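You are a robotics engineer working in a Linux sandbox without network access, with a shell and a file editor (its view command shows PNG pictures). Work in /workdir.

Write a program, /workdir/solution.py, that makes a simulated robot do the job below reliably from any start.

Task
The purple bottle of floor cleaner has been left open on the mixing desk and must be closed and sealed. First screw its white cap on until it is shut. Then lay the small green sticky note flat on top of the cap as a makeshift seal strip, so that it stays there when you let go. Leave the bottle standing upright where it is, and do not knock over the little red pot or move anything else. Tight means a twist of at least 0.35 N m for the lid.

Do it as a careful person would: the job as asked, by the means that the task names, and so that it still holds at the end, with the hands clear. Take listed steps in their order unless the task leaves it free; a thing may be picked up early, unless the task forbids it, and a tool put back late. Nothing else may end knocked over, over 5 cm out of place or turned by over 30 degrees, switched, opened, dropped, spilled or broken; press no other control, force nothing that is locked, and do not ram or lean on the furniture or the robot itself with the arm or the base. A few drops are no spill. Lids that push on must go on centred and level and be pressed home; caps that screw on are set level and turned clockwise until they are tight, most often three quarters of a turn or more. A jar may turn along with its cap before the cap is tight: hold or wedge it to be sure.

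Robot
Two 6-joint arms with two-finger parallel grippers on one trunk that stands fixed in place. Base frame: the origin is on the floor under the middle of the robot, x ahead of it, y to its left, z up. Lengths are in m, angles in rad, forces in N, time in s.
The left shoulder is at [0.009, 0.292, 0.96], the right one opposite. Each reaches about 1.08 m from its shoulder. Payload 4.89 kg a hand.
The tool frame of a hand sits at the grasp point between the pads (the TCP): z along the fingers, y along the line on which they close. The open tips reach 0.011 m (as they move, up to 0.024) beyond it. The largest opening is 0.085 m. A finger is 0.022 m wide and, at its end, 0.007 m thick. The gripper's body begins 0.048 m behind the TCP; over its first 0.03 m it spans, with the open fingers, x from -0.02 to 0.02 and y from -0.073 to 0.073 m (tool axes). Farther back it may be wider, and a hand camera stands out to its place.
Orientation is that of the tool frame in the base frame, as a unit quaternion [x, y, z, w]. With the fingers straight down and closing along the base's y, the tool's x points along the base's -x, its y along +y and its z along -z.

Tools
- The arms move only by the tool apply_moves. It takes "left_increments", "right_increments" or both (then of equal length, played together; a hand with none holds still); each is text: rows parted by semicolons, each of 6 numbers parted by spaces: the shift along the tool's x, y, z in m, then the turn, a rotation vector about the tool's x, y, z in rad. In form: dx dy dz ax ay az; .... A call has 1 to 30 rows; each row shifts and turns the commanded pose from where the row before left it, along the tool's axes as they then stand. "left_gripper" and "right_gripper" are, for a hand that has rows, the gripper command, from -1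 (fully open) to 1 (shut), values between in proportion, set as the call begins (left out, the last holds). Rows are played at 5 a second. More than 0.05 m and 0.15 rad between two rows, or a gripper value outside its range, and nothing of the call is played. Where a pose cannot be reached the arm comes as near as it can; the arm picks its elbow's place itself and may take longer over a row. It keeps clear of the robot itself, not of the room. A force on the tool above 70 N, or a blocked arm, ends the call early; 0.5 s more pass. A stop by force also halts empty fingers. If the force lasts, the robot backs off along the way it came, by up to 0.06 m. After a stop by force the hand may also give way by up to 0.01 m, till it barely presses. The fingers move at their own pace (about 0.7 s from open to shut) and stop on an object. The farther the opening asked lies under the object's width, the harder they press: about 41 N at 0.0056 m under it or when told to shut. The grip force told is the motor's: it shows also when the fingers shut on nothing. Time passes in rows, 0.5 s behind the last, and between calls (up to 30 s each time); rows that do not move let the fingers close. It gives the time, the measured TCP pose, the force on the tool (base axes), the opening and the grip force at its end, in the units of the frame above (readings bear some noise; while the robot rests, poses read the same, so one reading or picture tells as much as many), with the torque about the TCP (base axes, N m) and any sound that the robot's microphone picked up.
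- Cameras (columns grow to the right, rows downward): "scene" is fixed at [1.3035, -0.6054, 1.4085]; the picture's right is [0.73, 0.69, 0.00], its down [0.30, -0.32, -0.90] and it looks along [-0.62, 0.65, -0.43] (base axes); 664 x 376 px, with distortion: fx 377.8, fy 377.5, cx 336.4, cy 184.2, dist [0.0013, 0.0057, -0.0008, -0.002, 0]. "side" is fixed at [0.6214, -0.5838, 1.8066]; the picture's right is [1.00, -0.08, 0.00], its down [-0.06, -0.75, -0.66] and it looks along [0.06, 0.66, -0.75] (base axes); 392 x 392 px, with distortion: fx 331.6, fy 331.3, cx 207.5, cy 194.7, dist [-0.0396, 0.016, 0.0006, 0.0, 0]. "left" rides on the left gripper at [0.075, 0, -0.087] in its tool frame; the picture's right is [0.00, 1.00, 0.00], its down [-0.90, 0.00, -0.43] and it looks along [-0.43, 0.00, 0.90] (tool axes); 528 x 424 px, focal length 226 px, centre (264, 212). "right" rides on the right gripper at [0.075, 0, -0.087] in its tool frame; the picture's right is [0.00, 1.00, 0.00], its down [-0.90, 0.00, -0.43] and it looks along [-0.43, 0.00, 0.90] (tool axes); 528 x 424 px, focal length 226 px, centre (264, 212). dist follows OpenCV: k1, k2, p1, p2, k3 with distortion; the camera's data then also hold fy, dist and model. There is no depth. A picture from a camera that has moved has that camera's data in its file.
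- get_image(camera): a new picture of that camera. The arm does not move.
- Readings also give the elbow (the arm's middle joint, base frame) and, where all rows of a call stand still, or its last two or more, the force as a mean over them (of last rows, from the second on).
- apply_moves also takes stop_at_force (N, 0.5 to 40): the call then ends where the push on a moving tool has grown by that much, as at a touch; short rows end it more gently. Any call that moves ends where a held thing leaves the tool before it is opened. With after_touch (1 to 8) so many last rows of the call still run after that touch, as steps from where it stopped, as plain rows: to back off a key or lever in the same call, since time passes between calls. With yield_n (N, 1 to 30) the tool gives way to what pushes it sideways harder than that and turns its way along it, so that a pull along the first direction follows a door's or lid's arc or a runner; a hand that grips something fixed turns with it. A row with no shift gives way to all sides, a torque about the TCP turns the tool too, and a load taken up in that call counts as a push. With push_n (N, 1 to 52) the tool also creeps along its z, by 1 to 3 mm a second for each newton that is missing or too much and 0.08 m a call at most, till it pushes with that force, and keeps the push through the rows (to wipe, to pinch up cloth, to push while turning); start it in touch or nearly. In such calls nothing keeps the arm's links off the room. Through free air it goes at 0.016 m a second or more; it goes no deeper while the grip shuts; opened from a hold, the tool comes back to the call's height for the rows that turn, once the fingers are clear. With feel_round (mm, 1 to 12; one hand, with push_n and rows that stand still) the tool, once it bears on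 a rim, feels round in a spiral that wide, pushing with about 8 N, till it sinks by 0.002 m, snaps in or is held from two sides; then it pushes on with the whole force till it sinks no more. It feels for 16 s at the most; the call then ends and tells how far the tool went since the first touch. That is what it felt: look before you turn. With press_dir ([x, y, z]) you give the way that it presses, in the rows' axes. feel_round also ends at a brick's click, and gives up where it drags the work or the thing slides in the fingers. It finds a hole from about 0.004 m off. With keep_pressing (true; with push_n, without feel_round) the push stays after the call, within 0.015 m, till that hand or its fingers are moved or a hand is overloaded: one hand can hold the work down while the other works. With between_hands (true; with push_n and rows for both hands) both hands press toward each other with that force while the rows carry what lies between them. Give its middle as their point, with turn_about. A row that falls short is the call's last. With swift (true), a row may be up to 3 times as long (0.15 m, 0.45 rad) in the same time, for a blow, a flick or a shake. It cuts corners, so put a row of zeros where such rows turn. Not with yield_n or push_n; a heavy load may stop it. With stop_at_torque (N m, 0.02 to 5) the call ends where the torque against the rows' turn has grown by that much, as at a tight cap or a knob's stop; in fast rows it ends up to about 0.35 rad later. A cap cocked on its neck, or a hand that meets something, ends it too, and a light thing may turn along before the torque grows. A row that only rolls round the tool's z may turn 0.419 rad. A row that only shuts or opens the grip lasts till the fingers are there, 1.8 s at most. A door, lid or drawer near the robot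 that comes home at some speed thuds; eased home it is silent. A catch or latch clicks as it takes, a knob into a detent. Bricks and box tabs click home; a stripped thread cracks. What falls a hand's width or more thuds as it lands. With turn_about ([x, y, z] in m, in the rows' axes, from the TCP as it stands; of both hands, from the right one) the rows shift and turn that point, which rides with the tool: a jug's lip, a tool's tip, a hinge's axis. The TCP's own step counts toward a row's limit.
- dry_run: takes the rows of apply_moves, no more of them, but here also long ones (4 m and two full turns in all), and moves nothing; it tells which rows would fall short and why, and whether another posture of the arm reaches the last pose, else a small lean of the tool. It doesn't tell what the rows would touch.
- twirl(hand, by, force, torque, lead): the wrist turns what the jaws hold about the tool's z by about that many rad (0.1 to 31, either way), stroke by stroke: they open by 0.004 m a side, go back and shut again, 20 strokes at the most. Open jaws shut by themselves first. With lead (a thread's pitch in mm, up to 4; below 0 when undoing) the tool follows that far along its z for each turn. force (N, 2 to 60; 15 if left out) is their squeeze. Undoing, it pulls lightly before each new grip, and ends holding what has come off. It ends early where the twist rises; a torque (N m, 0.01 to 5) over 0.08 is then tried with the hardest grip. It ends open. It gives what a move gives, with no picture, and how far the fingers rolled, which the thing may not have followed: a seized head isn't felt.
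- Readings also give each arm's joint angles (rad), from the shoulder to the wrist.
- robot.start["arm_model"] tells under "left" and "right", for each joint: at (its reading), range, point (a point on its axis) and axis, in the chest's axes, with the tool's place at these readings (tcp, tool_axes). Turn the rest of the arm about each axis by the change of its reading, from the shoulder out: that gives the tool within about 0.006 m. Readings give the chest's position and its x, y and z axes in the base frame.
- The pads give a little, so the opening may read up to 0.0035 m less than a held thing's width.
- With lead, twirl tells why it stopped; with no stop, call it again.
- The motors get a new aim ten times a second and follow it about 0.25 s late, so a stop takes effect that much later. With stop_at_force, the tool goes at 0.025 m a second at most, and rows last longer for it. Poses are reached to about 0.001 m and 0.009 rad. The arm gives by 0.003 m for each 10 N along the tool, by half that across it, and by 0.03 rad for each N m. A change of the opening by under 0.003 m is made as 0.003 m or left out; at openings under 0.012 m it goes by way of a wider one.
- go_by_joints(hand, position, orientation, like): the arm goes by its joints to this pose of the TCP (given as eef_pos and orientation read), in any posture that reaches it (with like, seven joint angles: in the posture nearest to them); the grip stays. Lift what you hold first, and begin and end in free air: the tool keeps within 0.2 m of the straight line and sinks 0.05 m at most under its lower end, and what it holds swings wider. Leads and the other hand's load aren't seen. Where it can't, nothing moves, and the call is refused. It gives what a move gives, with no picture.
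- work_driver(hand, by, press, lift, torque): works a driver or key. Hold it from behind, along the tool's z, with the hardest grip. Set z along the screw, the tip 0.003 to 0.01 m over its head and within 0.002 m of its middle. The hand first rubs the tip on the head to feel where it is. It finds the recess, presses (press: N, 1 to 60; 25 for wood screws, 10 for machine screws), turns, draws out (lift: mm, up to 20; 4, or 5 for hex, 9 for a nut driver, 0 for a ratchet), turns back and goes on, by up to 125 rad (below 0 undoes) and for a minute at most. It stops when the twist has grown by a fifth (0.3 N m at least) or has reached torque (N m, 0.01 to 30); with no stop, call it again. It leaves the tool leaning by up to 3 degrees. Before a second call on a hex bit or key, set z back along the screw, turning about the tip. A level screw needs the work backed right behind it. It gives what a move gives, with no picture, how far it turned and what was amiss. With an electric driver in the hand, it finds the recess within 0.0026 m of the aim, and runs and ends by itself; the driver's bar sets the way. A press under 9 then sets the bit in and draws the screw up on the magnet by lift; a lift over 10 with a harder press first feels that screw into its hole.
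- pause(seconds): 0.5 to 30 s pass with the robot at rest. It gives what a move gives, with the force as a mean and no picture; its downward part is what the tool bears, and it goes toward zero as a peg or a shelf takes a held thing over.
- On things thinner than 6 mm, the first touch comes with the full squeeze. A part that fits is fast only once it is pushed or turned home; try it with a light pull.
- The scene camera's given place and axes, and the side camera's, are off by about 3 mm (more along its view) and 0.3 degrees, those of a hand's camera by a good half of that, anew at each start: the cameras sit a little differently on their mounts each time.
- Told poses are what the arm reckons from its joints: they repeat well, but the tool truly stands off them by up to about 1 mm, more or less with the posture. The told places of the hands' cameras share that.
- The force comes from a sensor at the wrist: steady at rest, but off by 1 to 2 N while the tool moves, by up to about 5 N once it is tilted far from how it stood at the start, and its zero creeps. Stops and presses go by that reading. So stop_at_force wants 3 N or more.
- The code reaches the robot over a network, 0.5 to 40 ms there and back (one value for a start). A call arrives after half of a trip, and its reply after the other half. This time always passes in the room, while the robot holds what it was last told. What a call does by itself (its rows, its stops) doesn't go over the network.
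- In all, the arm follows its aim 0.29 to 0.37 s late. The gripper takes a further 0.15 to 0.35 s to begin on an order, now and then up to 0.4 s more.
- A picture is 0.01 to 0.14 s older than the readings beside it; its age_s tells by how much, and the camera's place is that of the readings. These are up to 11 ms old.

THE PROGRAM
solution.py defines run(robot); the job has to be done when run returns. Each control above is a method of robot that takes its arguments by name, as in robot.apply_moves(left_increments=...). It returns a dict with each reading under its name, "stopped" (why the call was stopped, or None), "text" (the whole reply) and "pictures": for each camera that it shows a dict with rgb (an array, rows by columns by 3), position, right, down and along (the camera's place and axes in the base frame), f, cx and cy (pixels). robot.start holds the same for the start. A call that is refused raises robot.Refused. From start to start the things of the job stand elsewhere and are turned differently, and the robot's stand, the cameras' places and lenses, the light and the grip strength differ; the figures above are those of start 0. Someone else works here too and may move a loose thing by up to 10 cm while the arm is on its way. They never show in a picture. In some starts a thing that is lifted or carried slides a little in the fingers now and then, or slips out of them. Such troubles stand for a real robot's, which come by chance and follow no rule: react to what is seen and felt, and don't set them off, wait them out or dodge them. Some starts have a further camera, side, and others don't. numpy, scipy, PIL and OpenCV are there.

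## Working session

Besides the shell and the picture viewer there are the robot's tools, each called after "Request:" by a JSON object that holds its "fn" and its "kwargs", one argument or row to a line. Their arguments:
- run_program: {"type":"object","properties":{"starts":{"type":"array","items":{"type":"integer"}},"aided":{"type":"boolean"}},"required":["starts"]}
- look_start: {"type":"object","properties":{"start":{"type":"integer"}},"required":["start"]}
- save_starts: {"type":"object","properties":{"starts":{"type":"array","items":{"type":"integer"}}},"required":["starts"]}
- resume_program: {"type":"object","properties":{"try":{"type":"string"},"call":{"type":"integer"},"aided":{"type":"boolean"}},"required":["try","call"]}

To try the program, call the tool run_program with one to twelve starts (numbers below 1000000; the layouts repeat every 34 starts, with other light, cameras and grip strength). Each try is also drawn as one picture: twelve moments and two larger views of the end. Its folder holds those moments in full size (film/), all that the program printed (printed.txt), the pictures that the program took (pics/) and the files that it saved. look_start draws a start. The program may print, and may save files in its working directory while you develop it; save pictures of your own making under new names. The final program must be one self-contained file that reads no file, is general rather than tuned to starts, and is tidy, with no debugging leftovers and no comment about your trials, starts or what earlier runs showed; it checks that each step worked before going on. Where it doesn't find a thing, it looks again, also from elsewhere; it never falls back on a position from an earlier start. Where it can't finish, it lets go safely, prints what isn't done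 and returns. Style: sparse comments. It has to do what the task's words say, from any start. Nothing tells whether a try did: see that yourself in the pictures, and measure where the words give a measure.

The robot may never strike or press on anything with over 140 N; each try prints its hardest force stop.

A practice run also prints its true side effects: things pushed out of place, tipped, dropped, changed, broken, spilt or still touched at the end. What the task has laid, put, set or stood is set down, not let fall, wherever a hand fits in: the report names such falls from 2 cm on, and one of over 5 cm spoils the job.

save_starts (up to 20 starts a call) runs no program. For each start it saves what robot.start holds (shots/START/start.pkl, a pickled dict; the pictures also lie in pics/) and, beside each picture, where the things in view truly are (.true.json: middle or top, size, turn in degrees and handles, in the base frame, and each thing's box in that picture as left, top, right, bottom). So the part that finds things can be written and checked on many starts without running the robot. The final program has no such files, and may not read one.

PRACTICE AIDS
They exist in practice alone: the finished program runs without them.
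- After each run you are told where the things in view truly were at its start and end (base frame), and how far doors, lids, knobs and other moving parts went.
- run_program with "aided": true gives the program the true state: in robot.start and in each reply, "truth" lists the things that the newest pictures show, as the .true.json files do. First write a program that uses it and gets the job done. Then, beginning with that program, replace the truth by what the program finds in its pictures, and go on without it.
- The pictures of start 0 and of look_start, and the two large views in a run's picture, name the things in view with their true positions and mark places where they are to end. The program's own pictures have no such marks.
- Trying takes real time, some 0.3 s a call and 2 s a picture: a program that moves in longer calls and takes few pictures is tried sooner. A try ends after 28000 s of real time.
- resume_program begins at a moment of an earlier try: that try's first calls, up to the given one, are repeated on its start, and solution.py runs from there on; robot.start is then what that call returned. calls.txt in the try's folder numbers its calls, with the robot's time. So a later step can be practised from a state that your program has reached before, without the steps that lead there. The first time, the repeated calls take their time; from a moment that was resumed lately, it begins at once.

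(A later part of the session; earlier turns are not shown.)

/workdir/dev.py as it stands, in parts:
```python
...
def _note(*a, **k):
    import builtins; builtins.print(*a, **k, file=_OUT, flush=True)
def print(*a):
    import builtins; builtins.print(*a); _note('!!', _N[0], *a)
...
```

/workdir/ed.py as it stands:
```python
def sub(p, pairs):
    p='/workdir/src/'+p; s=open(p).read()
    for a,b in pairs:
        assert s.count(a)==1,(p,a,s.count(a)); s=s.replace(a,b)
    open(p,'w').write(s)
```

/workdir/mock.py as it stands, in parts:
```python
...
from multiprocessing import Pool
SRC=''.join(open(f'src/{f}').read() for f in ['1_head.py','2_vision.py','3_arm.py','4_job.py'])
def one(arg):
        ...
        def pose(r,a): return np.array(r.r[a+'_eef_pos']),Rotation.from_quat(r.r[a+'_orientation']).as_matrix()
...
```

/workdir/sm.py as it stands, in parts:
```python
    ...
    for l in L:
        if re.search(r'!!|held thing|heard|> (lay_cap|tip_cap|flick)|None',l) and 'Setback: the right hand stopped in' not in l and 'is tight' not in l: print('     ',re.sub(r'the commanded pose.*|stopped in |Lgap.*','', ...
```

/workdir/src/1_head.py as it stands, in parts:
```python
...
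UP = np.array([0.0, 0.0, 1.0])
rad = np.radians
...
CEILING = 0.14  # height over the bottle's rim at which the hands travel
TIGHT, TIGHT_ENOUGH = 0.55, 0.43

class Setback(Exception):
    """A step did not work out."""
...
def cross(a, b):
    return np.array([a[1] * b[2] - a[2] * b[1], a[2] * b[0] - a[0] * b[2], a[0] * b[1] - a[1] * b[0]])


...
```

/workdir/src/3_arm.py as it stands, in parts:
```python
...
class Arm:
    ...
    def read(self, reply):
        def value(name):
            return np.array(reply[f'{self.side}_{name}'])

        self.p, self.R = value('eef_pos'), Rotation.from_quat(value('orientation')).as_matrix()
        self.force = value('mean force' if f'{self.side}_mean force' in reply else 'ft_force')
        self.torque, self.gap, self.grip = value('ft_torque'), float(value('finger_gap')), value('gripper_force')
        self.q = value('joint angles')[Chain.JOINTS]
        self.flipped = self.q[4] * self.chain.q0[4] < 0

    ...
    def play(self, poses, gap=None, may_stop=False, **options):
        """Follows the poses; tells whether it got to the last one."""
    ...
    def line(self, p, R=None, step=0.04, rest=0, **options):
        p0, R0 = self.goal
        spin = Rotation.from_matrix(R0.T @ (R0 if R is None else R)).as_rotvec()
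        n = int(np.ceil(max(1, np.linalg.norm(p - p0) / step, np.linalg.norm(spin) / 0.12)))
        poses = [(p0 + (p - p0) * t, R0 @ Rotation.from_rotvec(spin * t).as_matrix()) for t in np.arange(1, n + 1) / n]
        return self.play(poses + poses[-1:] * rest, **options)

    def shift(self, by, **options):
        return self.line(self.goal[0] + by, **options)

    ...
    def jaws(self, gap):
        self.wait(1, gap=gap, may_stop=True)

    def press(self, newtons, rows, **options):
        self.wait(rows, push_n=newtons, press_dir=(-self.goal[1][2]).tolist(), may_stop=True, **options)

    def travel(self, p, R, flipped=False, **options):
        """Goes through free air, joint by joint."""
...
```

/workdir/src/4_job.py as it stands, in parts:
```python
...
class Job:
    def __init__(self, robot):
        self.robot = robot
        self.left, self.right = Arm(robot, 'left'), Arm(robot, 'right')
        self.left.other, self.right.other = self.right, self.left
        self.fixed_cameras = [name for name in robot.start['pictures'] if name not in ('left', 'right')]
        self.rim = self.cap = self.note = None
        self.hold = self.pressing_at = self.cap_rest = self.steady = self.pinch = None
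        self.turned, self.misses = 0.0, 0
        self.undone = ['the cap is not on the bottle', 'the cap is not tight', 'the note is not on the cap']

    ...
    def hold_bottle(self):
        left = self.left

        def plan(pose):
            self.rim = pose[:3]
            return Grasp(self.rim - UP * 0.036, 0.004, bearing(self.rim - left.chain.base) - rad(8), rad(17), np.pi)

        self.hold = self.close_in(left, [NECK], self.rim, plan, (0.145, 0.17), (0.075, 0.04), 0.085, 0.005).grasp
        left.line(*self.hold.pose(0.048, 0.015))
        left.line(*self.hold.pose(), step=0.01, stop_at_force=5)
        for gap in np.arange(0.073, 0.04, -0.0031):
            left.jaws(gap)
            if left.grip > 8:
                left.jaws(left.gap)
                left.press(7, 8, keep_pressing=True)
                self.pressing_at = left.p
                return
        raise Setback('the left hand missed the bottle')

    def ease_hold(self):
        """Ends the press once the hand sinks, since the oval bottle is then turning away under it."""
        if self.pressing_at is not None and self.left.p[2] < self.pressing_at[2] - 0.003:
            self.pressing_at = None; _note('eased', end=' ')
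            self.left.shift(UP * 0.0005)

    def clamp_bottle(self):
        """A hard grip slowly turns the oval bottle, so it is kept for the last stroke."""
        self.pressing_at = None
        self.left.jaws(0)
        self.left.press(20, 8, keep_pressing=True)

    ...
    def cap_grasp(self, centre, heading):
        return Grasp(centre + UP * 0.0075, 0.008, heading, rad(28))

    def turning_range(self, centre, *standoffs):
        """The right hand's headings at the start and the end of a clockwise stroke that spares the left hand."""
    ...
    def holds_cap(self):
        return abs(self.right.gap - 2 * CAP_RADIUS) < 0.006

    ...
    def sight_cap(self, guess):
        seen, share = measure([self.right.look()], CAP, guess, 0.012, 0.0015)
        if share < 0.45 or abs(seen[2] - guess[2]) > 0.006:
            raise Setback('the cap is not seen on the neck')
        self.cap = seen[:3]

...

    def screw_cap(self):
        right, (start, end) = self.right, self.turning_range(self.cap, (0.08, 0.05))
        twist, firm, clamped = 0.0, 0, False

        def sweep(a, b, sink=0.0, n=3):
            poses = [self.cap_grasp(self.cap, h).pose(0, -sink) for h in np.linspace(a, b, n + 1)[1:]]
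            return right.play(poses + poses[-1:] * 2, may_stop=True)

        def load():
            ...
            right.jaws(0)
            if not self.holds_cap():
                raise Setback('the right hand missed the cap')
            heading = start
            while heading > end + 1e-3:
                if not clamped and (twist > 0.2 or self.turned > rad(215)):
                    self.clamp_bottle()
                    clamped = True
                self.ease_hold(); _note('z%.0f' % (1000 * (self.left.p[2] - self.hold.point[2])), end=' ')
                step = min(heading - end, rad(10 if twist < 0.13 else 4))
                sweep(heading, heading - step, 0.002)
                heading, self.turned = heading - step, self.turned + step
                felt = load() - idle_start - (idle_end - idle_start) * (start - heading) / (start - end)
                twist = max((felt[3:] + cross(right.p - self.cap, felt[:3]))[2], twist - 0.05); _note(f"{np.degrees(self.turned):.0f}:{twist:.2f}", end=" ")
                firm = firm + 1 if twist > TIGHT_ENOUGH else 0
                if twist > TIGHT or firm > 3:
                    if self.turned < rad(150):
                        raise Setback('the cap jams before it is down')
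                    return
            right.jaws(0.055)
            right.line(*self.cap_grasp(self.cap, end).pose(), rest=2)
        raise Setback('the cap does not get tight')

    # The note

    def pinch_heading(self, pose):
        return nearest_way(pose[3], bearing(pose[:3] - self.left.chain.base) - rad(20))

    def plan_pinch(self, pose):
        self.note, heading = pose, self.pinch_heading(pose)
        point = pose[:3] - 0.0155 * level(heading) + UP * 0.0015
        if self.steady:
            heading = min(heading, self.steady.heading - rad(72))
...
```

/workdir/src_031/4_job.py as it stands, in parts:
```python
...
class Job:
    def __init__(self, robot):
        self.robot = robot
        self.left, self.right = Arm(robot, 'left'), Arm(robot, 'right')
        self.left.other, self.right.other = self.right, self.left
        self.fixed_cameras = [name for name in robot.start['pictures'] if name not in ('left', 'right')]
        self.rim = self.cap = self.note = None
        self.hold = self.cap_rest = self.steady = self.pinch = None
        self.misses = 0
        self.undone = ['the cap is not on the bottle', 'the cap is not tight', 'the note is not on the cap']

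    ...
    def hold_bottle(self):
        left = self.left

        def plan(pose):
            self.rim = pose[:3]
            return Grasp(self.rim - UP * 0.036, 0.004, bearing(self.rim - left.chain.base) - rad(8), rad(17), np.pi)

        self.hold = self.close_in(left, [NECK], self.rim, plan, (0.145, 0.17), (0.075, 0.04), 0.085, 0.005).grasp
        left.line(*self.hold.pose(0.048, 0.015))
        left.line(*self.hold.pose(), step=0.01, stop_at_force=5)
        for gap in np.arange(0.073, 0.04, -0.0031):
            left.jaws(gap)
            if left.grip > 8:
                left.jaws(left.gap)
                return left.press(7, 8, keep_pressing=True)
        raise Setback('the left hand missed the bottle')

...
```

```bash
cd /workdir && python - <<'E'
from ed import sub
sub('4_job.py',[("""                left.press(7, 8, keep_pressing=True)
                self.pressing_at = left.p
                return
""","""                return left.press(7, 8, keep_pressing=True)
"""),
("""    def ease_hold(self):
        \"\"\"Ends the press once the hand sinks, since the oval bottle is then turning away under it.\"\"\"
        if self.pressing_at is not None and self.left.p[2] < self.pressing_at[2] - 0.003:
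            self.pressing_at = None; _note('eased', end=' ')
            self.left.shift(UP * 0.0005)

""",""),
("""        self.pressing_at = None
        self.left.jaws(0)
""","""        self.left.jaws(0)
"""),
("""self.hold = self.pressing_at = self.cap_rest""","""self.hold = self.cap_rest"""),
("""                self.ease_hold(); _note('z%.0f' % (1000 * (self.left.p[2] - self.hold.point[2])), end=' ')
""",""),
])
E
cat > rel.py <<'E'
import sys,re,glob,json
END={'038_start65':(31,-169),'038_start63':(59,106),'038_start64':(29,-2),'038_start41':(25,179),'038_start42':(69,27),'038_start50':(23,-9),'039_start63':(66,107),'039_start64':(57,20),'039_start41':(61,-154),'039_start42':(14,-3),'039_start50':(43,10)}
for d in sorted(sum((glob.glob(f'runs/{a}*') for a in sys.argv[1:]),[])):
    T=open(d+'/dev.txt').read()
    if 'screw_cap' not in T or ' y' not in T: continue
    a=T.index('> screw_cap'); S=T[a:]; b=S.find('> leave_cap'); 
    ys=[(int(m[1]),int(m[2])) for m in re.finditer(r'cap\d q.* y(-?\d+) b(-?\d+)\.0',S)]
    e=END.get(d[5:]) or ys[-1]
    rel=lambda p:((ys[0][0]-ys[0][1])-(p[0]-p[1])+20)%360-20
    pairs=[(rel((int(m[3]),int(m[4]))),m[1],m[2]) for m in re.finditer(r'(\d+):(-?\d\.\d\d) +(?:z-?\d+ )*\d+ c\d+ cap1 q.* y(-?\d+) b(-?\d+)\.0',S[:b])]
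    print(d[5:],'rel',rel(e),'last',re.findall(r'\d+:-?\d\.\d\d',S[:b])[-4:],[p for p in pairs if p[0]>225])
E
python rel.py 031 035 037 038 039
```

```text
031_start0 rel 263 last ['253:0.41', '257:0.39', '261:0.40', '265:0.63'] [(230, '230', '0.06'), (253, '253', '0.41')]
031_start1 rel 266 last ['262:0.41', '264:0.52', '268:0.54', '272:0.69'] [(260, '264', '0.52')]
031_start11 rel 267 last ['260:0.34', '264:0.49', '268:0.54', '272:0.62'] [(250, '252', '0.29')]
031_start14 rel 262 last ['250:0.39', '254:0.48', '258:0.45', '262:0.64'] []
031_start27 rel 259 last ['258:0.34', '260:0.42', '264:0.54', '268:0.61'] [(234, '234', '0.12'), (259, '260', '0.42')]
031_start3 rel 265 last ['260:0.40', '264:0.44', '268:0.48', '272:0.59'] [(244, '246', '0.01')]
031_start5 rel 262 last ['238:0.31', '242:0.34', '246:0.44', '250:0.59'] [(229, '220', '0.01')]
031_start7 rel 258 last ['244:0.25', '248:0.23', '252:0.34', '256:0.56'] [(226, '224', '0.08')]
031_start8 rel 270 last ['280:0.43', '284:0.38', '287:0.33', '291:0.61'] [(245, '246', '0.04'), (270, '287', '0.33')]
031_start9 rel 262 last ['230:0.21', '234:0.26', '238:0.50', '242:0.56'] [(236, '220', '0.07')]
035_start36 rel 273 last ['234:0.52', '238:0.54', '242:0.54', '246:0.62'] [(233, '195', '-0.00'), (249, '208', '0.02'), (259, '221', '0.35'), (269, '234', '0.52')]
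035_start40 rel 259 last ['252:0.30', '256:0.40', '260:0.35', '264:0.57'] [(226, '228', '0.09')]
035_start44 rel 264 last ['244:0.34', '248:0.41', '252:0.53', '256:0.58'] [(228, '220', '0.01')]
035_start45 rel 261 last ['250:0.28', '254:0.35', '258:0.49', '262:0.59'] [(247, '246', '0.33')]
035_start46 rel 265 last ['258:0.37', '262:0.48', '264:0.55', '268:0.59'] [(262, '264', '0.55')]
035_start47 rel 264 last ['256:0.33', '260:0.49', '264:0.44', '268:0.60'] [(262, '264', '0.44')]
035_start49 rel 264 last ['260:0.45', '264:0.50', '266:0.45', '270:0.81'] [(263, '266', '0.45')]
035_start50 rel 270 last ['272:0.34', '276:0.41', '280:0.54', '284:0.67'] [(235, '238', '0.03'), (263, '272', '0.34')]
035_start51 rel 265 last ['252:0.30', '256:0.52', '260:0.52', '264:0.66'] []
035_start52 rel 263 last ['256:0.43', '260:0.47', '264:0.46', '268:0.54'] [(260, '264', '0.46')]
035_start61 rel 264 last ['265:0.33', '269:0.46', '273:0.54', '277:0.55'] [(226, '232', '0.06'), (253, '261', '0.35')]
035_start66 rel 267 last ['264:0.48', '268:0.48', '272:0.49', '276:0.49'] [(259, '264', '0.48')]
037_start63 rel 261 last ['240:0.27', '244:0.36', '248:0.45', '252:0.56'] [(231, '220', '0.04')]
037_start64 rel 268 last ['276:0.51', '280:0.46', '284:0.53', '288:0.59'] [(255, '264', '0.23')]
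037_start65 rel 267 last ['296:0.22', '300:0.18', '304:0.47', '308:0.57'] [(236, '264', '0.08')]
037_start67 rel 269 last ['272:0.42', '276:0.37', '280:0.36', '284:2.30'] [(246, '246', '0.02')]
038_start41 rel 270 last ['294:0.50', '298:0.45', '302:0.40', '306:0.62'] [(255, '272', '0.10')]
038_start42 rel 245 last ['234:0.14', '238:0.09', '248:0.40', '252:1.18'] []
038_start50 rel 267 last ['280:0.46', '284:0.41', '288:0.48', '292:0.61'] [(247, '256', '0.18'), (265, '288', '0.48')]
038_start63 rel 264 last ['262:0.53', '264:0.54', '268:0.55', '272:0.67'] [(258, '264', '0.54')]
038_start64 rel 270 last ['288:0.52', '292:0.47', '296:0.50', '300:0.46'] [(255, '264', '0.32')]
038_start65 rel 270 last ['276:0.51', '280:0.50', '284:0.51', '288:0.46'] [(253, '264', '0.29')]
039_start41 rel 262 last ['259:0.28', '263:0.46', '267:0.47', '271:0.58'] [(253, '259', '0.28')]
039_start42 rel 270 last ['296:0.22', '300:0.31', '304:0.35', '308:0.80'] [(256, '264', '0.13')]
039_start50 rel 262 last ['261:0.33', '264:0.40', '268:0.43', '272:0.63'] [(227, '231', '-0.03'), (256, '264', '0.40')]
039_start63 rel 259 last ['250:0.29', '254:0.34', '258:0.44', '262:0.61'] []
039_start64 rel 263 last ['258:0.37', '262:0.44', '264:0.53', '268:0.57'] [(260, '264', '0.53')]
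039_start65 rel 0 last [] []
```

```bash
cd /workdir && for d in 037_start67 038_start42 039_start42 035_start49 037_start65; do echo == $d; sed -n '/clamp_bottle/,/take_note/p' runs/$d/dev.txt | sed 's/stopped in //; s/; the commanded.*//' | cut -c1-230; done; grep -h "leave_cap" runs/03[5-7]*/dev.txt | grep "[0-9]:0" | sed 's/.*leave_cap//' | cut -c1-100
```

```text
== 037_start67
215:-0.02 225:0.03 > clamp_bottle c120 t182 Lgap 64.4 Rgap 39.1 FL [-0.2 -2.5  6.6] FR [1.7 1.5 4.9]
235:-0.02 245:0.07 246:0.02    19 c130 cap1 q0.87 err [2.1 1.5 0.8] tilt 1 y72 b-122.0
256:0.22 260:0.24 264:0.45 268:0.40 272:0.42 276:0.37 280:0.36 284:2.30 > leave_cap c140 t216 Lgap 41.6 Rgap 39.1 FL [ 3.1 -4.1 24.3] FR [-1.4 -4.   6.7]
> release_bottle c143 t222 Lgap 38.4 Rgap 60.0 FL [-3.1 -1.4 20.4] FR [-0.4  1.4  2.2]
> take_note c147 t228 Lgap 85.1 Rgap 60.0 FL [-0.6 -1.8  0.7] FR [-0.9  0.5  1.5]
== 038_start42
186:0.04 196:0.03 206:0.04 216:0.01 > clamp_bottle c110 t168 Lgap 58.8 Rgap 39.3 FL [ 0.1 -0.3 -1.4] FR [ 4.3 -0.7  3.8]
220:-0.00    18 c118 cap1 q0.90 err [ 3.4 -0.5 -1.7] tilt 0 y97 b26.0
230:0.16 234:0.14 238:0.09 248:0.40 252:1.18 > leave_cap c125 t192 Lgap 39.9 Rgap 39.3 FL [ 1.6 -0.8 20.3] FR [ 6.2 -3.3  4.1]
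> release_bottle c128 t197 Lgap 39.6 Rgap 60.0 FL [-0.7 -2.4 19.8] FR [3.7 0.1 0.1]
END {'name': 'cleaner bottle', 'centre': [0.876, -0.034, 0.968], 'size': [0.1, 0.062, 0.248], 'yaw': 27.0, 'tilt': 0, 'foot_top_z': [0.844, 1.092]}
== 039_start42
186:-0.05 eased z-0 196:-0.10 z-0 206:-0.00 z-0 216:-0.05 > clamp_bottle c109 t168 Lgap 68.0 Rgap 39.3 FL [ 0.  -0.  10.3] FR [ 6.3 -3.1  5.1]
z3 220:-0.10    18 c117 cap1 q0.89 err [ 3.3  0.5 -0.8] tilt 1 y98 b26.0
z2 230:-0.05 z3 240:0.02 z3 250:-0.03 z3 260:0.18 z3 264:0.13    19 c129 cap1 q0.89 err [ 2.8  0.  -1.3] tilt 1 y55 b24.0
z3 274:0.13 z4 284:0.14 z5 288:0.16 z6 292:0.15 z6 296:0.22 z6 300:0.31 z7 304:0.35 z7 308:0.80 > leave_cap c139 t216 Lgap 51.2 Rgap 38.8 FL [ 5.7 -3.2 21.2] FR [ 0.9 -1.2  2.8]
> release_bottle c142 t221 Lgap 50.8 Rgap 60.9 FL [ 3.3 -2.3 19.9] FR [ 3.8 -0.2 -0.2]
END {'name': 'cleaner bottle', 'centre': [0.868, -0.027, 0.968], 'size': [0.1, 0.062, 0.248], 'yaw': -3.0, 'tilt': 0, 'foot_top_z': [0.844, 1.092]}
== 035_start49
200:0.03 210:0.01 220:0.01 > clamp_bottle c113 t181 Lgap 66.5 Rgap 39.1 FL [1.2 0.6 6.4] FR [-4.4  0.5  5.6]
228:0.04    19 c121 cap1 q0.92 err [-0.6 -2.  -1. ] tilt 0 y94 b-151.0
238:-0.01 248:0.20 252:0.24 256:0.20 260:0.45 264:0.50 266:0.45    20 c135 cap1 q0.85 err [-0.6 -1.4 -1.8] tilt 1 y55 b-152.0
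270:0.81 > leave_cap c138 t220 Lgap 39.9 Rgap 38.8 FL [-0.2 -1.7 20.6] FR [ 2.3  5.5 16.3]
> release_bottle c141 t226 Lgap 39.5 Rgap 60.8 FL [-1.6  1.  20.8] FR [-2.3  1.6  2.5]
> take_note c145 t231 Lgap 85.1 Rgap 60.8 FL [-0.6  0.4  2.9] FR [-1.8  1.5  2.7]
== 037_start65
> clamp_bottle c116 t174 Lgap 68.8 Rgap 39.2 FL [4.5 1.9 1.6] FR [0.3 0.2 1.7]
230:0.05 240:0.00 250:0.00 260:0.05 264:0.08    19 c128 cap1 q0.93 err [-1.4  0.5 -0.4] tilt 0 y48 b169.0
274:0.03 284:0.19 288:0.31 292:0.27 296:0.22 300:0.18 304:0.47 308:0.57 > leave_cap c138 t210 Lgap 59.0 Rgap 39.2 FL [ 4.8  6.5 20.2] FR [-3.4 -1.3  5.5]
> release_bottle c141 t215 Lgap 59.0 Rgap 60.1 FL [ 5.6  4.  20.4] FR [-2.6  0.3  1.5]
> take_note c145 t220 Lgap 85.3 Rgap 60.1 FL [4.  2.1 1.5] FR [-2.8  0.2  1.3]
 c226 t382 Lgap 59.5 Rgap 39.2 FL [ 3.7  2.  20.1] FR [-5.7 -1.2  2.4]
 c137 t213 Lgap 53.5 Rgap 39.5 FL [ 5.1  0.2 20.9] FR [-9.9  0.8  0.9]
 c124 t180 Lgap 54.3 Rgap 39.3 FL [ 5.2 -2.  19.9] FR [-5.9 -0.3  5.1]
 c132 t192 Lgap 60.0 Rgap 39.2 FL [ 6.  -0.5 20.7] FR [-2.   1.2  5.5]
 c134 t210 Lgap 60.3 Rgap 39.2 FL [ 3.3  4.8 20. ] FR [-3.6 -1.5  2.6]
 c175 t273 Lgap 50.4 Rgap 39.3 FL [ 0.5 -1.4 19.4] FR [-0.2 -2.8  7.8]
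 c138 t220 Lgap 39.9 Rgap 38.8 FL [-0.2 -1.7 20.6] FR [ 2.3  5.5 16.3]
 c149 t224 Lgap 65.3 Rgap 38.7 FL [-1.8 -0.9 20.1] FR [ 5.3 -5.   3. ]
 c128 t198 Lgap 50.7 Rgap 38.7 FL [ 0.9 -1.6 20.1] FR [ 1.  -0.1  4.6]
 c150 t226 Lgap 51.6 Rgap 39.1 FL [ 1.2  1.6 20.5] FR [ 3.3 -2.4  1.5]
 c151 t236 Lgap 73.6 Rgap 38.7 FL [-2.4  4.4 20.1] FR [ 2.7 -5.7  5.7]
 c134 t217 Lgap 59.5 Rgap 39.1 FL [ 3.6 -1.4 20.1] FR [-0.2 -0.4  7.9]
 c135 t209 Lgap 54.7 Rgap 39.1 FL [-6.5 -0.6 19.3] FR [10.7 -0.2  7.2]
 c132 t229 Lgap 70.5 Rgap 39.1 FL [ 3.5  2.4 19.2] FR [0.5 1.  5.4]
 c285 t485 Lgap 55.7 Rgap 39.1 FL [-0.2  0.3 20.2] FR [-0.7 -6.4  4.9]
 c122 t193 Lgap 67.3 Rgap 38.8 FL [-2.4  0.4 20.3] FR [ 3.3 -2.5  2.9]
 c127 t184 Lgap 54.1 Rgap 39.3 FL [ 4.9  4.4 19.9] FR [-2.2 -4.9  7.7]
 c121 t187 Lgap 75.7 Rgap 39.4 FL [ 7.9  2.2 20. ] FR [-7.5 -0.6  3.6]
 c139 t218 Lgap 54.4 Rgap 39.3 FL [-5.7 -2.8 20.2] FR [ 5.4 -2.7  8.6]
 c127 t200 Lgap 65.6 Rgap 39.2 FL [-1.3 -4.6 19.7] FR [-0.2  1.3  2. ]
 c132 t202 Lgap 60.0 Rgap 39.2 FL [ 2.6  2.3 20.6] FR [ 0.5 -1.7  4.6]
 c134 t207 Lgap 52.4 Rgap 39.6 FL [ 6.3  0.1 20.1] FR [-4.8 -3.6  4.8]
 c128 t218 Lgap 63.6 Rgap 39.6 FL [-0.3  4.6 19.5] FR [ 1.1 -2.6 -0.8]
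 c147 t217 Lgap 63.9 Rgap 38.8 FL [ 3.1 -1.4 20.9] FR [-5.8  0.2  3.8]
 c126 t199 Lgap 62.9 Rgap 38.9 FL [-1.4  3.6 19.4] FR [ 0.5 -1.7 -0.9]
 c133 t205 Lgap 66.5 Rgap 39.6 FL [-4.5  0.3 19.2] FR [-0.4 -1.3  6.2]
 c138 t210 Lgap 59.0 Rgap 39.2 FL [ 4.8  6.5 20.2] FR [-3.4 -1.3  5.5]
 c140 t216 Lgap 41.6 Rgap 39.1 FL [ 3.1 -4.1 24.3] FR [-1.4 -4.   6.7]
```

```bash
cd /workdir && python - <<'E'
s=open('src/4_job.py').read()
a=s.index("    def screw_cap(self):"); b=s.index("    # The note\n")
new='''    def sweep(self, start, end, sink=0.0, rows=3):
        poses = [self.cap_grasp(self.cap, h).pose(0, -sink) for h in np.linspace(start, end, rows + 1)[1:]]
        self.right.play(poses + poses[-1:] * 2, may_stop=True)

    def try_stroke(self):
        """Swings the open hand round the cap and tells the headings between which it moves freely."""
        right, (start, end) = self.right, self.turning_range(self.cap, (0.08, 0.05))
        if right.p[2] > self.cap[2] + 0.05:
            right.travel(*self.cap_grasp(self.cap, start).pose(0.08, 0.05))
            right.line(*self.cap_grasp(self.cap, start).pose(0.06, 0.015))
        right.line(*self.cap_grasp(self.cap, start).pose(), step=0.02, rest=2)
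        free = right.force
        self.sweep(start, end, rows=8)
        while np.linalg.norm(right.force - free) > 3.5 and start - end > rad(9):
            end += rad(3)
            right.line(*self.cap_grasp(self.cap, end).pose(), rest=2)
        return start, end

    def screw_cap(self):
        """Turns until the cap is found tight in two grips, since a jolt of the bottle can feign it once."""
        right, (start, end) = self.right, self.try_stroke()
        twist, firm, found_tight, clamped = 0.0, 0, 0, False
        while self.turned < rad(560):
            idle_end = right.load
            right.line(*self.cap_grasp(self.cap, end).pose())
            self.sweep(end, start, rows=int((start - end) / 0.11) + 1)
            self.sight_cap(np.r_[self.cap[:2], self.rim[2] + 0.009 - 0.0007 * self.turned])
            right.line(*self.cap_grasp(self.cap, start).pose(), rest=2)
            idle_start, heading = right.load, start
            right.jaws(0)
            if not self.holds_cap():
                raise Setback('the right hand missed the cap')
            while heading > end + 1e-3:
                if not clamped and (twist > 0.2 or self.turned > rad(215)):
                    self.clamp_bottle()
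                    clamped = True
                step = min(heading - end, rad(10 if twist < 0.13 else 4))
                self.sweep(heading, heading - step, 0.002)
                heading, self.turned = heading - step, self.turned + step
                felt = right.load - idle_start - (idle_end - idle_start) * (start - heading) / (start - end)
                twist = max((felt[3:] + cross(right.p - self.cap, felt[:3]))[2], twist - 0.05); _note(f"{np.degrees(self.turned):.0f}:{twist:.2f}", end=" ")
                firm = firm + 1 if twist > TIGHT_ENOUGH else 0
                if twist > TIGHT or firm == 3:
                    twist, firm, found_tight = 0.25, 0, found_tight + 1
                    break
            if found_tight == 2:
                if self.turned < rad(150):
                    raise Setback('the cap jams before it is down')
                return
            right.jaws(0.055)
            self.sweep(heading, end, rows=int((heading - end) / 0.11) + 1)
        raise Setback('the cap does not get tight')

'''
open('src/4_job.py','w').write(s[:a]+new+s[b:])
from ed import sub
sub('3_arm.py',[("""        self.torque, self.gap, self.grip = value('ft_torque'), float(value('finger_gap')), value('gripper_force')
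""","""        self.load = np.r_[self.force, value('ft_torque')]
        self.gap, self.grip = float(value('finger_gap')), value('gripper_force')
""")])
sub('1_head.py',[("TIGHT, TIGHT_ENOUGH = 0.55, 0.43","TIGHT, TIGHT_ENOUGH = 0.52, 0.43")])
E
grep -n "torque" src/*.py; python mock.py all 1
```

```text
src/3_arm.py:93:        self.load = np.r_[self.force, value('ft_torque')]
34 of 34 clean 34 calls 248
```

```bash
cd /workdir && cat mk.sh && wc -l src/*.py && cat src/1_head.py src/2_vision.py
```

```text
#!/bin/sh
cd /workdir; cat src/[1-4]_*.py > solution.py; [ "$1" = dev ] && cat dev.py >> solution.py; python -m py_compile solution.py
   84 src/1_head.py
  207 src/2_vision.py
  179 src/3_arm.py
  546 src/4_job.py
 1016 total
"""Screws the cap onto the floor cleaner, then lays the sticky note on top of the cap.

The left hand steadies the bottle while the right one fetches the cap and screws it on.
The right hand then steadies the pot while the left one peels the note off, and pins
the note on the cap while the left one lets go.
"""
from collections import namedtuple
from contextlib import suppress
from itertools import groupby

import cv2
import numpy as np
from scipy.spatial.transform import Rotation

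UP = np.array([0.0, 0.0, 1.0])
rad = np.radians

CAP_RADIUS, CAP_HEIGHT = 0.02, 0.024
NECK_RADIUS, BOTTLE_RADIUS, BOTTLE_HEIGHT = 0.017, 0.05, 0.233
NOTE_LENGTH, NOTE_WIDTH = 0.046, 0.03
POT_RADIUS, POT_HEIGHT = 0.0135, 0.05
FINGERTIP = 0.024
CEILING = 0.14  # height over the bottle's rim at which the hands travel
TIGHT, TIGHT_ENOUGH = 0.52, 0.43


class Setback(Exception):
    """A step did not work out."""


# Geometry

def unit(v):
    return np.asarray(v, float) / np.linalg.norm(v)


def level(heading):
    return np.array([np.cos(heading), np.sin(heading), 0.0])


def bearing(v):
    return np.arctan2(v[1], v[0])


def wrap(angle):
    return (angle + np.pi) % (2 * np.pi) - np.pi


def nearest_way(axis, heading):
    """The one of an axis's two headings that is nearer to this heading."""
    return heading + wrap(2 * (axis - heading)) / 2


def cross(a, b):
    return np.array([a[1] * b[2] - a[2] * b[1], a[2] * b[0] - a[0] * b[2], a[0] * b[1] - a[1] * b[0]])


def turn(axis, angle):
    x, y, z = axis
    k = np.array([[0, -z, y], [z, 0, -x], [-y, x, 0]])
    return np.eye(3) + np.sin(angle) * k + (1 - np.cos(angle)) * k @ k


def angle_about(axis, a, b):
    return np.arctan2(axis @ cross(a, b), a @ b - (a @ axis) * (b @ axis))


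def aim(heading, dip, roll=0.0):
    """Tool axes for fingers along heading, dip below level. Unrolled, the camera is on top."""
    z = level(heading) * np.cos(dip) - UP * np.sin(dip)
    y = level(heading - np.pi / 2)
    return np.column_stack([cross(y, z), y, z]) @ turn(UP, roll)


def rings(*sections, n=48):
    around = np.array([level(a) for a in np.arange(n) * 2 * np.pi / n])
    return np.vstack([around * radius + UP * height for radius, height in sections])


def grid(middle, span, step):
    axes = [m + np.arange(-round(s / step), round(s / step) + 1) * step for m, s in zip(middle, span)]
    return np.stack(np.meshgrid(*axes), -1).reshape(-1, 3).astype(np.float32)


# Vision

def white(r, g, b):
    return np.minimum(np.minimum(r, g), b) / 255


def purple(r, g, b):
    return np.clip((np.minimum(r, b) - g - 2) / 45, 0, 1)


def green(r, g, b):
    return np.clip((g - np.maximum(r, b) - 4) / 16, 0, 1)


def paper(r, g, b):
    """Pale green, which strong light bleaches to white."""
    return np.clip((g - 60) / 160, 0, 1) * (0.8 + 0.3 * green(r, g, b))


# colour tells the thing from others, tone from its background; hull: the corners of its shape;
# core: points inside it; halo: a radius that is outside it; yaws: the turns to try; cut: where its outline begins.
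Thing = namedtuple('Thing', 'name colour tone hull core halo yaws cut', defaults=([0.0], (-1, -1, -1)))
CAP = Thing('cap', white, white, rings((CAP_RADIUS, -0.0115), (0.0193, 0.0105), (0.0183, 0.012)),
            rings((0.014, -0.006), (0.014, 0.009), n=6), 0.031)
LYING_CAP = CAP._replace(hull=CAP.hull[:, ::-1] + UP * (CAP_RADIUS - CAP_HEIGHT / 2), yaws=rad(np.arange(0, 180, 15)))
NECK = Thing('bottle', purple, purple, rings((NECK_RADIUS, -0.012), (NECK_RADIUS, 0.0)),
             rings((0.012, -0.004), (0.014, -0.025), (0.016, -0.06), n=6), 0.026, cut=(-1, -1, -0.0119))
NOTE = Thing('note', green, paper, grid((0, 0, 0), (1, 1, 0), 1) * [NOTE_LENGTH / 2, NOTE_WIDTH / 2, 0],
             rings((0.004, 0.0), (0.008, 0.0), (0.012, 0.0), n=6), 0.034, rad(np.arange(0, 180, 10)))


class View:
    def __init__(self, picture):
        self.rgb = np.asarray(picture['rgb'], np.float32)
        self.at = np.array(picture['position'])
        self.axes = np.array([picture[k] for k in ('right', 'down', 'along')])
        self.f = np.array([picture['f'], picture.get('fy', picture['f'])])
        self.centre = np.array([picture['cx'], picture['cy']]) - 0.5
        self.dist = picture.get('dist')
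        self.maps = {}

    def depth(self, points):
        return np.maximum((points - self.at) @ self.axes[2], 1e-3)

    def project(self, points):
        xy = np.clip((points - self.at) @ self.axes[:2].T / self.depth(points)[..., None], -1.6, 1.6)
        if self.dist is not None:
            k1, k2, p1, p2, k3 = self.dist
            x, y = xy[..., 0], xy[..., 1]
            r2 = x * x + y * y
            bulge = np.maximum(1 + r2 * (k1 + r2 * (k2 + r2 * k3)), 0.7)
            xy = np.stack([x * bulge + 2 * p1 * x * y + p2 * (r2 + 2 * x * x),
                           y * bulge + 2 * p2 * x * y + p1 * (r2 + 2 * y * y)], -1)
        return xy * self.f + self.centre

    def sample(self, pixels, colour=None):
        if colour and colour not in self.maps:
            self.maps[colour] = colour(*cv2.split(self.rgb))
        image = self.maps[colour] if colour else self.rgb
        parts = [cv2.remap(image, pixels[i:i + 30000].astype(np.float32), None, cv2.INTER_LINEAR)
                 for i in range(0, len(pixels), 30000)]
        return np.concatenate(parts)

    def around(self, places, offsets, colour):
        return self.sample(self.project(places[:, None] + offsets), colour)

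    def shows(self, thing, pose):
        return self.around(pose[None, :3], thing.core, thing.colour).mean() > 0.12

    def contrast(self, thing, places):
        """How well the thing would stand out from its surroundings at each place."""
        inside = self.around(places, thing.core, thing.colour)
        halo = rings((thing.halo, 0), n=16)[:, :2] * self.f / self.depth(places)[:, None, None]
        outside = self.sample(self.project(places)[:, None] + halo, thing.colour)
        return np.maximum(inside.mean(1) - outside.mean(1) - 0.5 * (inside.std(1) + outside.std(1)), 0)

    def hollow(self, centre, normal):
        """Whether this end of the cap shows a bright ring round a darker, unevenly lit inside."""
        side = cross(normal, unit(self.at - centre))
        around = rings((1, 0), n=24)[:, :2] @ [unit(side), unit(cross(normal, side))]
        radii = np.array([0.005, 0.01, 0.0145, 0.017, 0.018, 0.019])
        shade = self.sample(self.project(centre + radii[:, None, None] * around), white)
        return np.mean(shade[2] < 0.9 * shade[3:].max(0)) > 0.35 and shade[:2].std() > 0.05 * shade[:2].mean()

    def outline(self, thing, pose, n=80):
        """Points of the thing that lie on its outline, and the outward normals in the picture."""
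        pixels = self.project(posed(thing.hull, pose))
        order = cv2.convexHull(pixels.astype(np.float32), returnPoints=False).ravel()
        order = np.r_[order, order[0]]
        sides = np.diff(pixels[order], axis=0)
        lengths = np.linalg.norm(sides, axis=1)
        run = np.r_[0, np.cumsum(lengths)]
        at = (np.arange(n) + 0.5) / n * run[-1]
        points = np.column_stack([np.interp(at, run, c) for c in thing.hull[order].T])
        side = np.searchsorted(run, at) - 1
        normals = sides[side, ::-1] * [1, -1] / lengths[side, None]
        kept = np.all(points > thing.cut, axis=1)
        points, normals = points[kept], normals[kept]
        if thing is NECK and self.at[2] > pose[2] + 0.02:
            near = bearing(self.at - pose[:3]) + np.linspace(-1.1, 1.1, n // 4)
            arc = NECK_RADIUS * np.array([level(a) for a in near])
            along = np.gradient(self.project(posed(arc, pose)), axis=0)
            points = np.vstack([points, arc])
            normals = np.vstack([normals, [unit([v[1], -v[0]]) for v in along]])
        return points, normals

    def edge(self, thing, pixels, normals):
        """At each pixel: the colour change, its strength as the thing's edge, and the rise in tone."""
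        def at(shift, colour=None):
            return self.sample(pixels + normals * shift, colour)

        inner, outer = at(-1.2), at(1.2)
        change = np.linalg.norm(inner - outer, axis=2)
        behind = (at(-2, thing.tone) + at(-4.5, thing.tone)) / 2 - at(2.5, thing.tone)
        return change, change / (np.linalg.norm(inner + outer, axis=2) + 120) * np.clip(behind / 0.2, 0, 1), behind

    def support(self, thing, pose, shifts):
        """How well the outline lies on edges, for each shift of the pose."""
        points, normals = self.outline(thing, pose, 48)
        _, strength, rise = self.edge(thing, self.project(posed(points, pose) + shifts[:, None]), normals)
        return (np.tanh(strength / 0.15) * (0.5 + 0.5 * np.clip(rise / 0.6, 0, 1))).mean(1)

    def snap(self, thing, pixels, normals, reach):
        """Offset and strength of the best edge along each normal."""
        offsets = np.arange(-reach, reach + 0.1, 0.25)
        change, strength, _ = self.edge(thing, pixels[:, None] + normals[:, None] * offsets[:, None], normals[:, None])
        best = np.argmax(strength * (1 - 0.6 * (offsets / reach) ** 2), axis=1)
        weights = (np.abs(offsets - offsets[best, None]) < 1.6) * change ** 4 + 1e-9
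        return (weights * offsets).sum(1) / weights.sum(1), strength[np.arange(len(best)), best]


def posed(points, pose):
    return points @ turn(UP, pose[3]).T + pose[:3]


def search(views, thing, places, seen_by):
    """The place where the thing stands out best, and its contrast in each view."""
    places = places[sum(view.around(places, thing.core[6], thing.colour)[:, 0] > 0.3 for view in views) >= seen_by]
    if not len(places):
        return None, np.zeros(len(views))
    contrasts = np.array([view.contrast(thing, places) for view in views])
    scores = np.sqrt(contrasts).sum(0) * (1 + (np.sum(contrasts > 0.2, axis=0) >= 2))
    best = np.argmax(scores)
    peak = (scores >= 0.97 * scores[best]) & (np.linalg.norm(places - places[best], axis=1) < 0.02)
    return places[peak].mean(0).astype(float), contrasts[:, best]


def spot(views, shapes, places):
    """The thing's rough place if two views agree on it and one shows its outline, else None."""
    best, best_share = None, 0.85
    for _ in range(10):
        place, contrasts = search(views, shapes[0], places, 2)
        showing = [view for view, contrast in zip(views, contrasts) if contrast > 0.2]
        if len(showing) < 2:
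            break
        for view in showing:
            share = 1 if shapes[0] is NECK else recognise([view], shapes, place, 0.01, 0.003)[2]
            if share > 0.95:
                return place
            if share > best_share:
                best, best_share = place, share
        places = places[np.linalg.norm((places - place)[:, :2], axis=1) > 0.025]
    return best


def layer(height, spread):
    return grid((0.75, 0, height), (0.5, 0.9, spread), 0.006)


def measure(views, thing, guess, span, height_sd):
    """Fits the outline near a guess; gives x, y, z, yaw and the share of the outline that lies on edges."""
    guess = np.r_[guess[:3], 0.0]
    shifts = grid(np.zeros(3), (span, span, 2 * height_sd), 0.002)
    for view in views:
        shifts = shifts[view.around(guess[:3] + shifts, thing.core[::2], thing.tone).mean(1) > 0.2]
        if not len(shifts):
            return guess, 0.0
    poses = [guess + [0, 0, 0, yaw] for yaw in thing.yaws]
    scores = np.array([np.mean([view.support(thing, pose, shifts) for view in views], axis=0) for pose in poses])
    scores -= 0.02 * ((shifts / [span / 2, span / 2, height_sd]) ** 2).sum(1)
    i, j = np.unravel_index(np.argmax(scores), scores.shape)
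    pose = poses[i] + np.r_[shifts[j], 0]
    stiffness = np.diag(1 / np.array([0.02, 0.02, height_sd, 0.5]) ** 2)
    for reach in (4, 3, 3, 2.5, 2.5):
        lhs, rhs = stiffness.copy(), stiffness[2] * (guess[2] - pose[2])
        shares = []
        for view in views:
            points, normals = view.outline(thing, pose)
            pixels = view.project(posed(points, pose))
            offsets, strength = view.snap(thing, pixels, normals, reach)
            slopes = np.column_stack([((view.project(posed(points, pose + d)) - pixels) * normals).sum(1) / 1e-4
                                      for d in np.eye(4) * 1e-4])
            clear = np.clip(strength / 0.12, 0, 1)
            weights = clear / (1 + (3 * offsets / reach) ** 2) / 8
            lhs += slopes.T @ (slopes * weights[:, None])
            rhs += slopes.T @ (offsets * weights)
            shares.append(np.mean(clear * (np.abs(offsets) < 1.2)) * view.shows(thing, pose))
        pose += np.linalg.solve(lhs, rhs)
    return pose, min(shares)


def recognise(views, shapes, guess, span, height_sd):
    """The shape that fits best, the first one if in doubt, with its pose and share."""
    fits = [(shape, *measure(views, shape, guess, span, height_sd)) for shape in shapes]
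    return max(fits, key=lambda fit: fit[2] + 0.04 * (fit[0] is shapes[0]))
```

```bash
cd /workdir && cat src/3_arm.py
```

```text
# Arms

class Chain:
    """Kinematics of one six-joint arm."""

    JOINTS = [0, 1, 3, 4, 5, 6]

    def __init__(self, start, side):
        model = start['arm_model'][side]
        chest, origin = np.array(start['chest axes']).T, np.array(start['chest position'])
        self.q0, self.limits = np.array(model['at'])[self.JOINTS], np.array(model['range'])[self.JOINTS]
        self.points = np.array(model['point'])[self.JOINTS] @ chest.T + origin
        self.axes = np.array([unit(chest @ a) for a in np.array(model['axis'])[self.JOINTS]])
        self.p0 = chest @ model['tcp'] + origin
        self.R0 = Rotation.from_matrix(chest @ np.array(model['tool_axes']).T).as_matrix()
        self.base, normal = self.points[0], self.axes[1]
        self.tool = (self.p0 - self.points[4]) @ self.R0[:, 2]
        wrist = self.p0 - self.tool * self.R0[:, 2]
        self.drop = (wrist - self.points[4]) @ self.axes[4]
        self.offset = (wrist - self.base) @ normal
        self.upper, self.fore = (v - (v @ normal) * normal for v in np.diff(self.points[1:4], axis=0))

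    def pose(self, q):
        R, t = np.eye(3), np.zeros(3)
        for axis, point, angle in zip(self.axes, self.points, q - self.q0):
            r = turn(axis, angle)
            R, t = R @ r, t + R @ (point - r @ point)
        return R @ self.p0 + t, R @ self.R0

    def solve(self, p, R, flipped, spare=0.001):
        """Joint angles for a pose, or None if it is not within reach with so much to spare."""
        axes, z, z0 = self.axes, R[:, 2], self.R0[:, 2]
        wrist = p - self.tool * z - self.base
        span = np.hypot(*wrist[:2])
        if span < abs(self.offset) + 0.05:
            return None
        normal = level(bearing(wrist) + np.arccos(self.offset / span))
        fifth = cross(normal, z)
        if np.linalg.norm(fifth) < 0.12 + 15 * spare:
            return None
        fifth = unit(fifth) * np.sign(cross(axes[1], z0) @ axes[4]) * (-1 if flipped else 1)
        d = np.zeros(6)
        d[0] = angle_about(axes[0], axes[1], normal)
        frame = turn(axes[0], d[0])
        target = frame.T @ (wrist - self.drop * fifth)
        target -= (target @ axes[1]) * axes[1]
        a, b, c = (np.linalg.norm(v) for v in (self.upper, self.fore, target))
        if not abs(a - b) < c < a + b - spare:
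            return None
        d[2] = np.arccos((c * c - a * a - b * b) / (2 * a * b)) - angle_about(axes[1], self.upper, self.fore)
        d[1] = angle_about(axes[1], self.upper + turn(axes[1], d[2]) @ self.fore, target)
        frame = frame @ turn(axes[1], d[1] + d[2])
        for i, before, after in ((3, axes[4], fifth), (4, z0, z), (5, self.R0[:, 0], R[:, 0])):
            d[i] = angle_about(axes[i], before, frame.T @ after)
            frame = frame @ turn(axes[i], d[i])
        middle = self.limits.mean(1)
        q = wrap(self.q0 + d - middle) + middle
        return q if np.all(np.abs(q - middle) < np.ptp(self.limits, axis=1) / 2 - 10 * spare) else None


class Grasp(namedtuple('Grasp', 'point ahead heading dip roll flipped', defaults=(0.0, False))):
    """A hand pose that has a point on its axis, so far ahead of the TCP."""

    # Spheres round the hand: x, y, z in tool axes and radius.
    HAND = np.array([[0, s * y, z, r] for s in (-1, 1) for y, z, r in
                     ((0.024, 0.01, 0.012), (0.032, -0.025, 0.016), (0.048, -0.065, 0.02))]
                    + [[x, 0, -0.11, 0.03] for x in (-0.06, 0.06)]
                    + [[0, 0, z, r] for z, r in ((-0.11, 0.045), (-0.17, 0.045), (-0.25, 0.065))])

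    def pose(self, back=0.0, up=0.0):
        R = aim(self.heading, self.dip, self.roll)
        return self.point - self.ahead * R[:, 2] - back * level(self.heading) + up * UP, R

    def clearance(self, axis, radius):
        """Room between the hand, on its way in, and an upright cylinder."""
        centres = np.array([p + self.HAND[:, :3] @ R.T for p, R in map(self.pose, (0, 0.04, 0.08, 0.12))])
        return np.min(np.linalg.norm((centres - axis)[..., :2], axis=2) - self.HAND[:, 3]) - radius


class Arm:
    def __init__(self, robot, side):
        self.robot, self.side, self.other = robot, side, None
        self.chain = Chain(robot.start, side)
        self.read(robot.start)
        self.home = self.goal = self.p, self.R

    def read(self, reply):
        def value(name):
            return np.array(reply[f'{self.side}_{name}'])

        self.p, self.R = value('eef_pos'), Rotation.from_quat(value('orientation')).as_matrix()
        self.force = value('mean force' if f'{self.side}_mean force' in reply else 'ft_force')
        self.load = np.r_[self.force, value('ft_torque')]
        self.gap, self.grip = float(value('finger_gap')), value('gripper_force')
        self.q = value('joint angles')[Chain.JOINTS]
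        self.flipped = self.q[4] * self.chain.q0[4] < 0

    def update(self, reply):
        for arm in (self, self.other):
            arm.read(reply)
            arm.goal = arm.p, arm.R

    def play(self, poses, gap=None, may_stop=False, **options):
        """Follows the poses; tells whether it got to the last one."""
        if gap is not None:
            options[f'{self.side}_gripper'] = float(np.clip(1 - gap / 0.0425, -1, 1))
        while poses:
            batch = [self.goal] + poses[:30]
            rows = [np.r_[R.T @ (p1 - p), Rotation.from_matrix(R.T @ R1).as_rotvec()]
                    for (p, R), (p1, R1) in zip(batch, batch[1:])]
            options[f'{self.side}_increments'] = '; '.join(' '.join(f'{v:.6f}' for v in row) for row in rows)
            reply = self.robot.apply_moves(**options)
            self.update(reply)
            trouble = reply['stopped']
            if any('out of reach' in key for key in reply) and np.linalg.norm(self.p - batch[-1][0]) > 0.004:
                trouble = trouble or 'fell short of its place'
            if trouble and f'({self.other.side} hand): the held thing left' in trouble:
                poses = poses[np.argmin([np.abs(p - self.p).sum() + np.abs(R - self.R).sum() for p, R in batch[1:]]):]
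                continue
            if trouble and not may_stop:
                raise Setback(f'the {self.side} hand {trouble}')
            if trouble:
                return False
            if 'push_n' not in options:
                self.goal = batch[-1]
            poses = poses[30:]
        return True

    def line(self, p, R=None, step=0.04, rest=0, **options):
        p0, R0 = self.goal
        spin = Rotation.from_matrix(R0.T @ (R0 if R is None else R)).as_rotvec()
        n = int(np.ceil(max(1, np.linalg.norm(p - p0) / step, np.linalg.norm(spin) / 0.12)))
        poses = [(p0 + (p - p0) * t, R0 @ Rotation.from_rotvec(spin * t).as_matrix()) for t in np.arange(1, n + 1) / n]
        return self.play(poses + poses[-1:] * rest, **options)

    def shift(self, by, **options):
        return self.line(self.goal[0] + by, **options)

    def wait(self, rows=2, **options):
        return self.play([self.goal] * rows, **options)

    def jaws(self, gap):
        self.wait(1, gap=gap, may_stop=True)

    def press(self, newtons, rows, **options):
        self.wait(rows, push_n=newtons, press_dir=(-self.goal[1][2]).tolist(), may_stop=True, **options)

    def travel(self, p, R, flipped=False, **options):
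        """Goes through free air, joint by joint."""
        q = self.chain.solve(p, R, flipped)
        if q is None:
            raise Setback(f'the {self.side} hand cannot reach its place')
        if flipped != self.flipped:
            self.update(self.robot.go_by_joints(hand=self.side, position=p.tolist(), like=np.insert(q, 2, 0).tolist(),
                                                orientation=Rotation.from_matrix(R).as_quat().tolist()))
        else:
            n = int(np.abs(q - self.q).sum() / 0.015) + 2
            poses = [self.goal]
            for pose in map(self.chain.pose, np.linspace(self.q, q, n)):
                p0, R0 = poses[-1]
                if np.linalg.norm(pose[0] - p0) > 0.03 or Rotation.from_matrix(R0.T @ pose[1]).magnitude() > 0.1:
                    poses.append(pose)
            self.play(poses[1:])
        self.line(p, R, **options)

    def reaches(self, grasp, *standoffs):
        """Whether the grasp and these standoffs from it lie within one sweep of the wrist."""
        joints = [self.chain.solve(*grasp.pose(*s), grasp.flipped, 0.006) for s in ((0, 0),) + standoffs]
        return all(q is not None for q in joints) and np.ptp([q[5] for q in joints]) < 2

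    def look(self):
        return View(self.robot.get_image(camera=self.side)['pictures'][self.side])

    def look_from(self, p, R, **options):
        self.line(p, R, rest=2, **options)
        self.goal = self.p, self.R
        return self.look()
```

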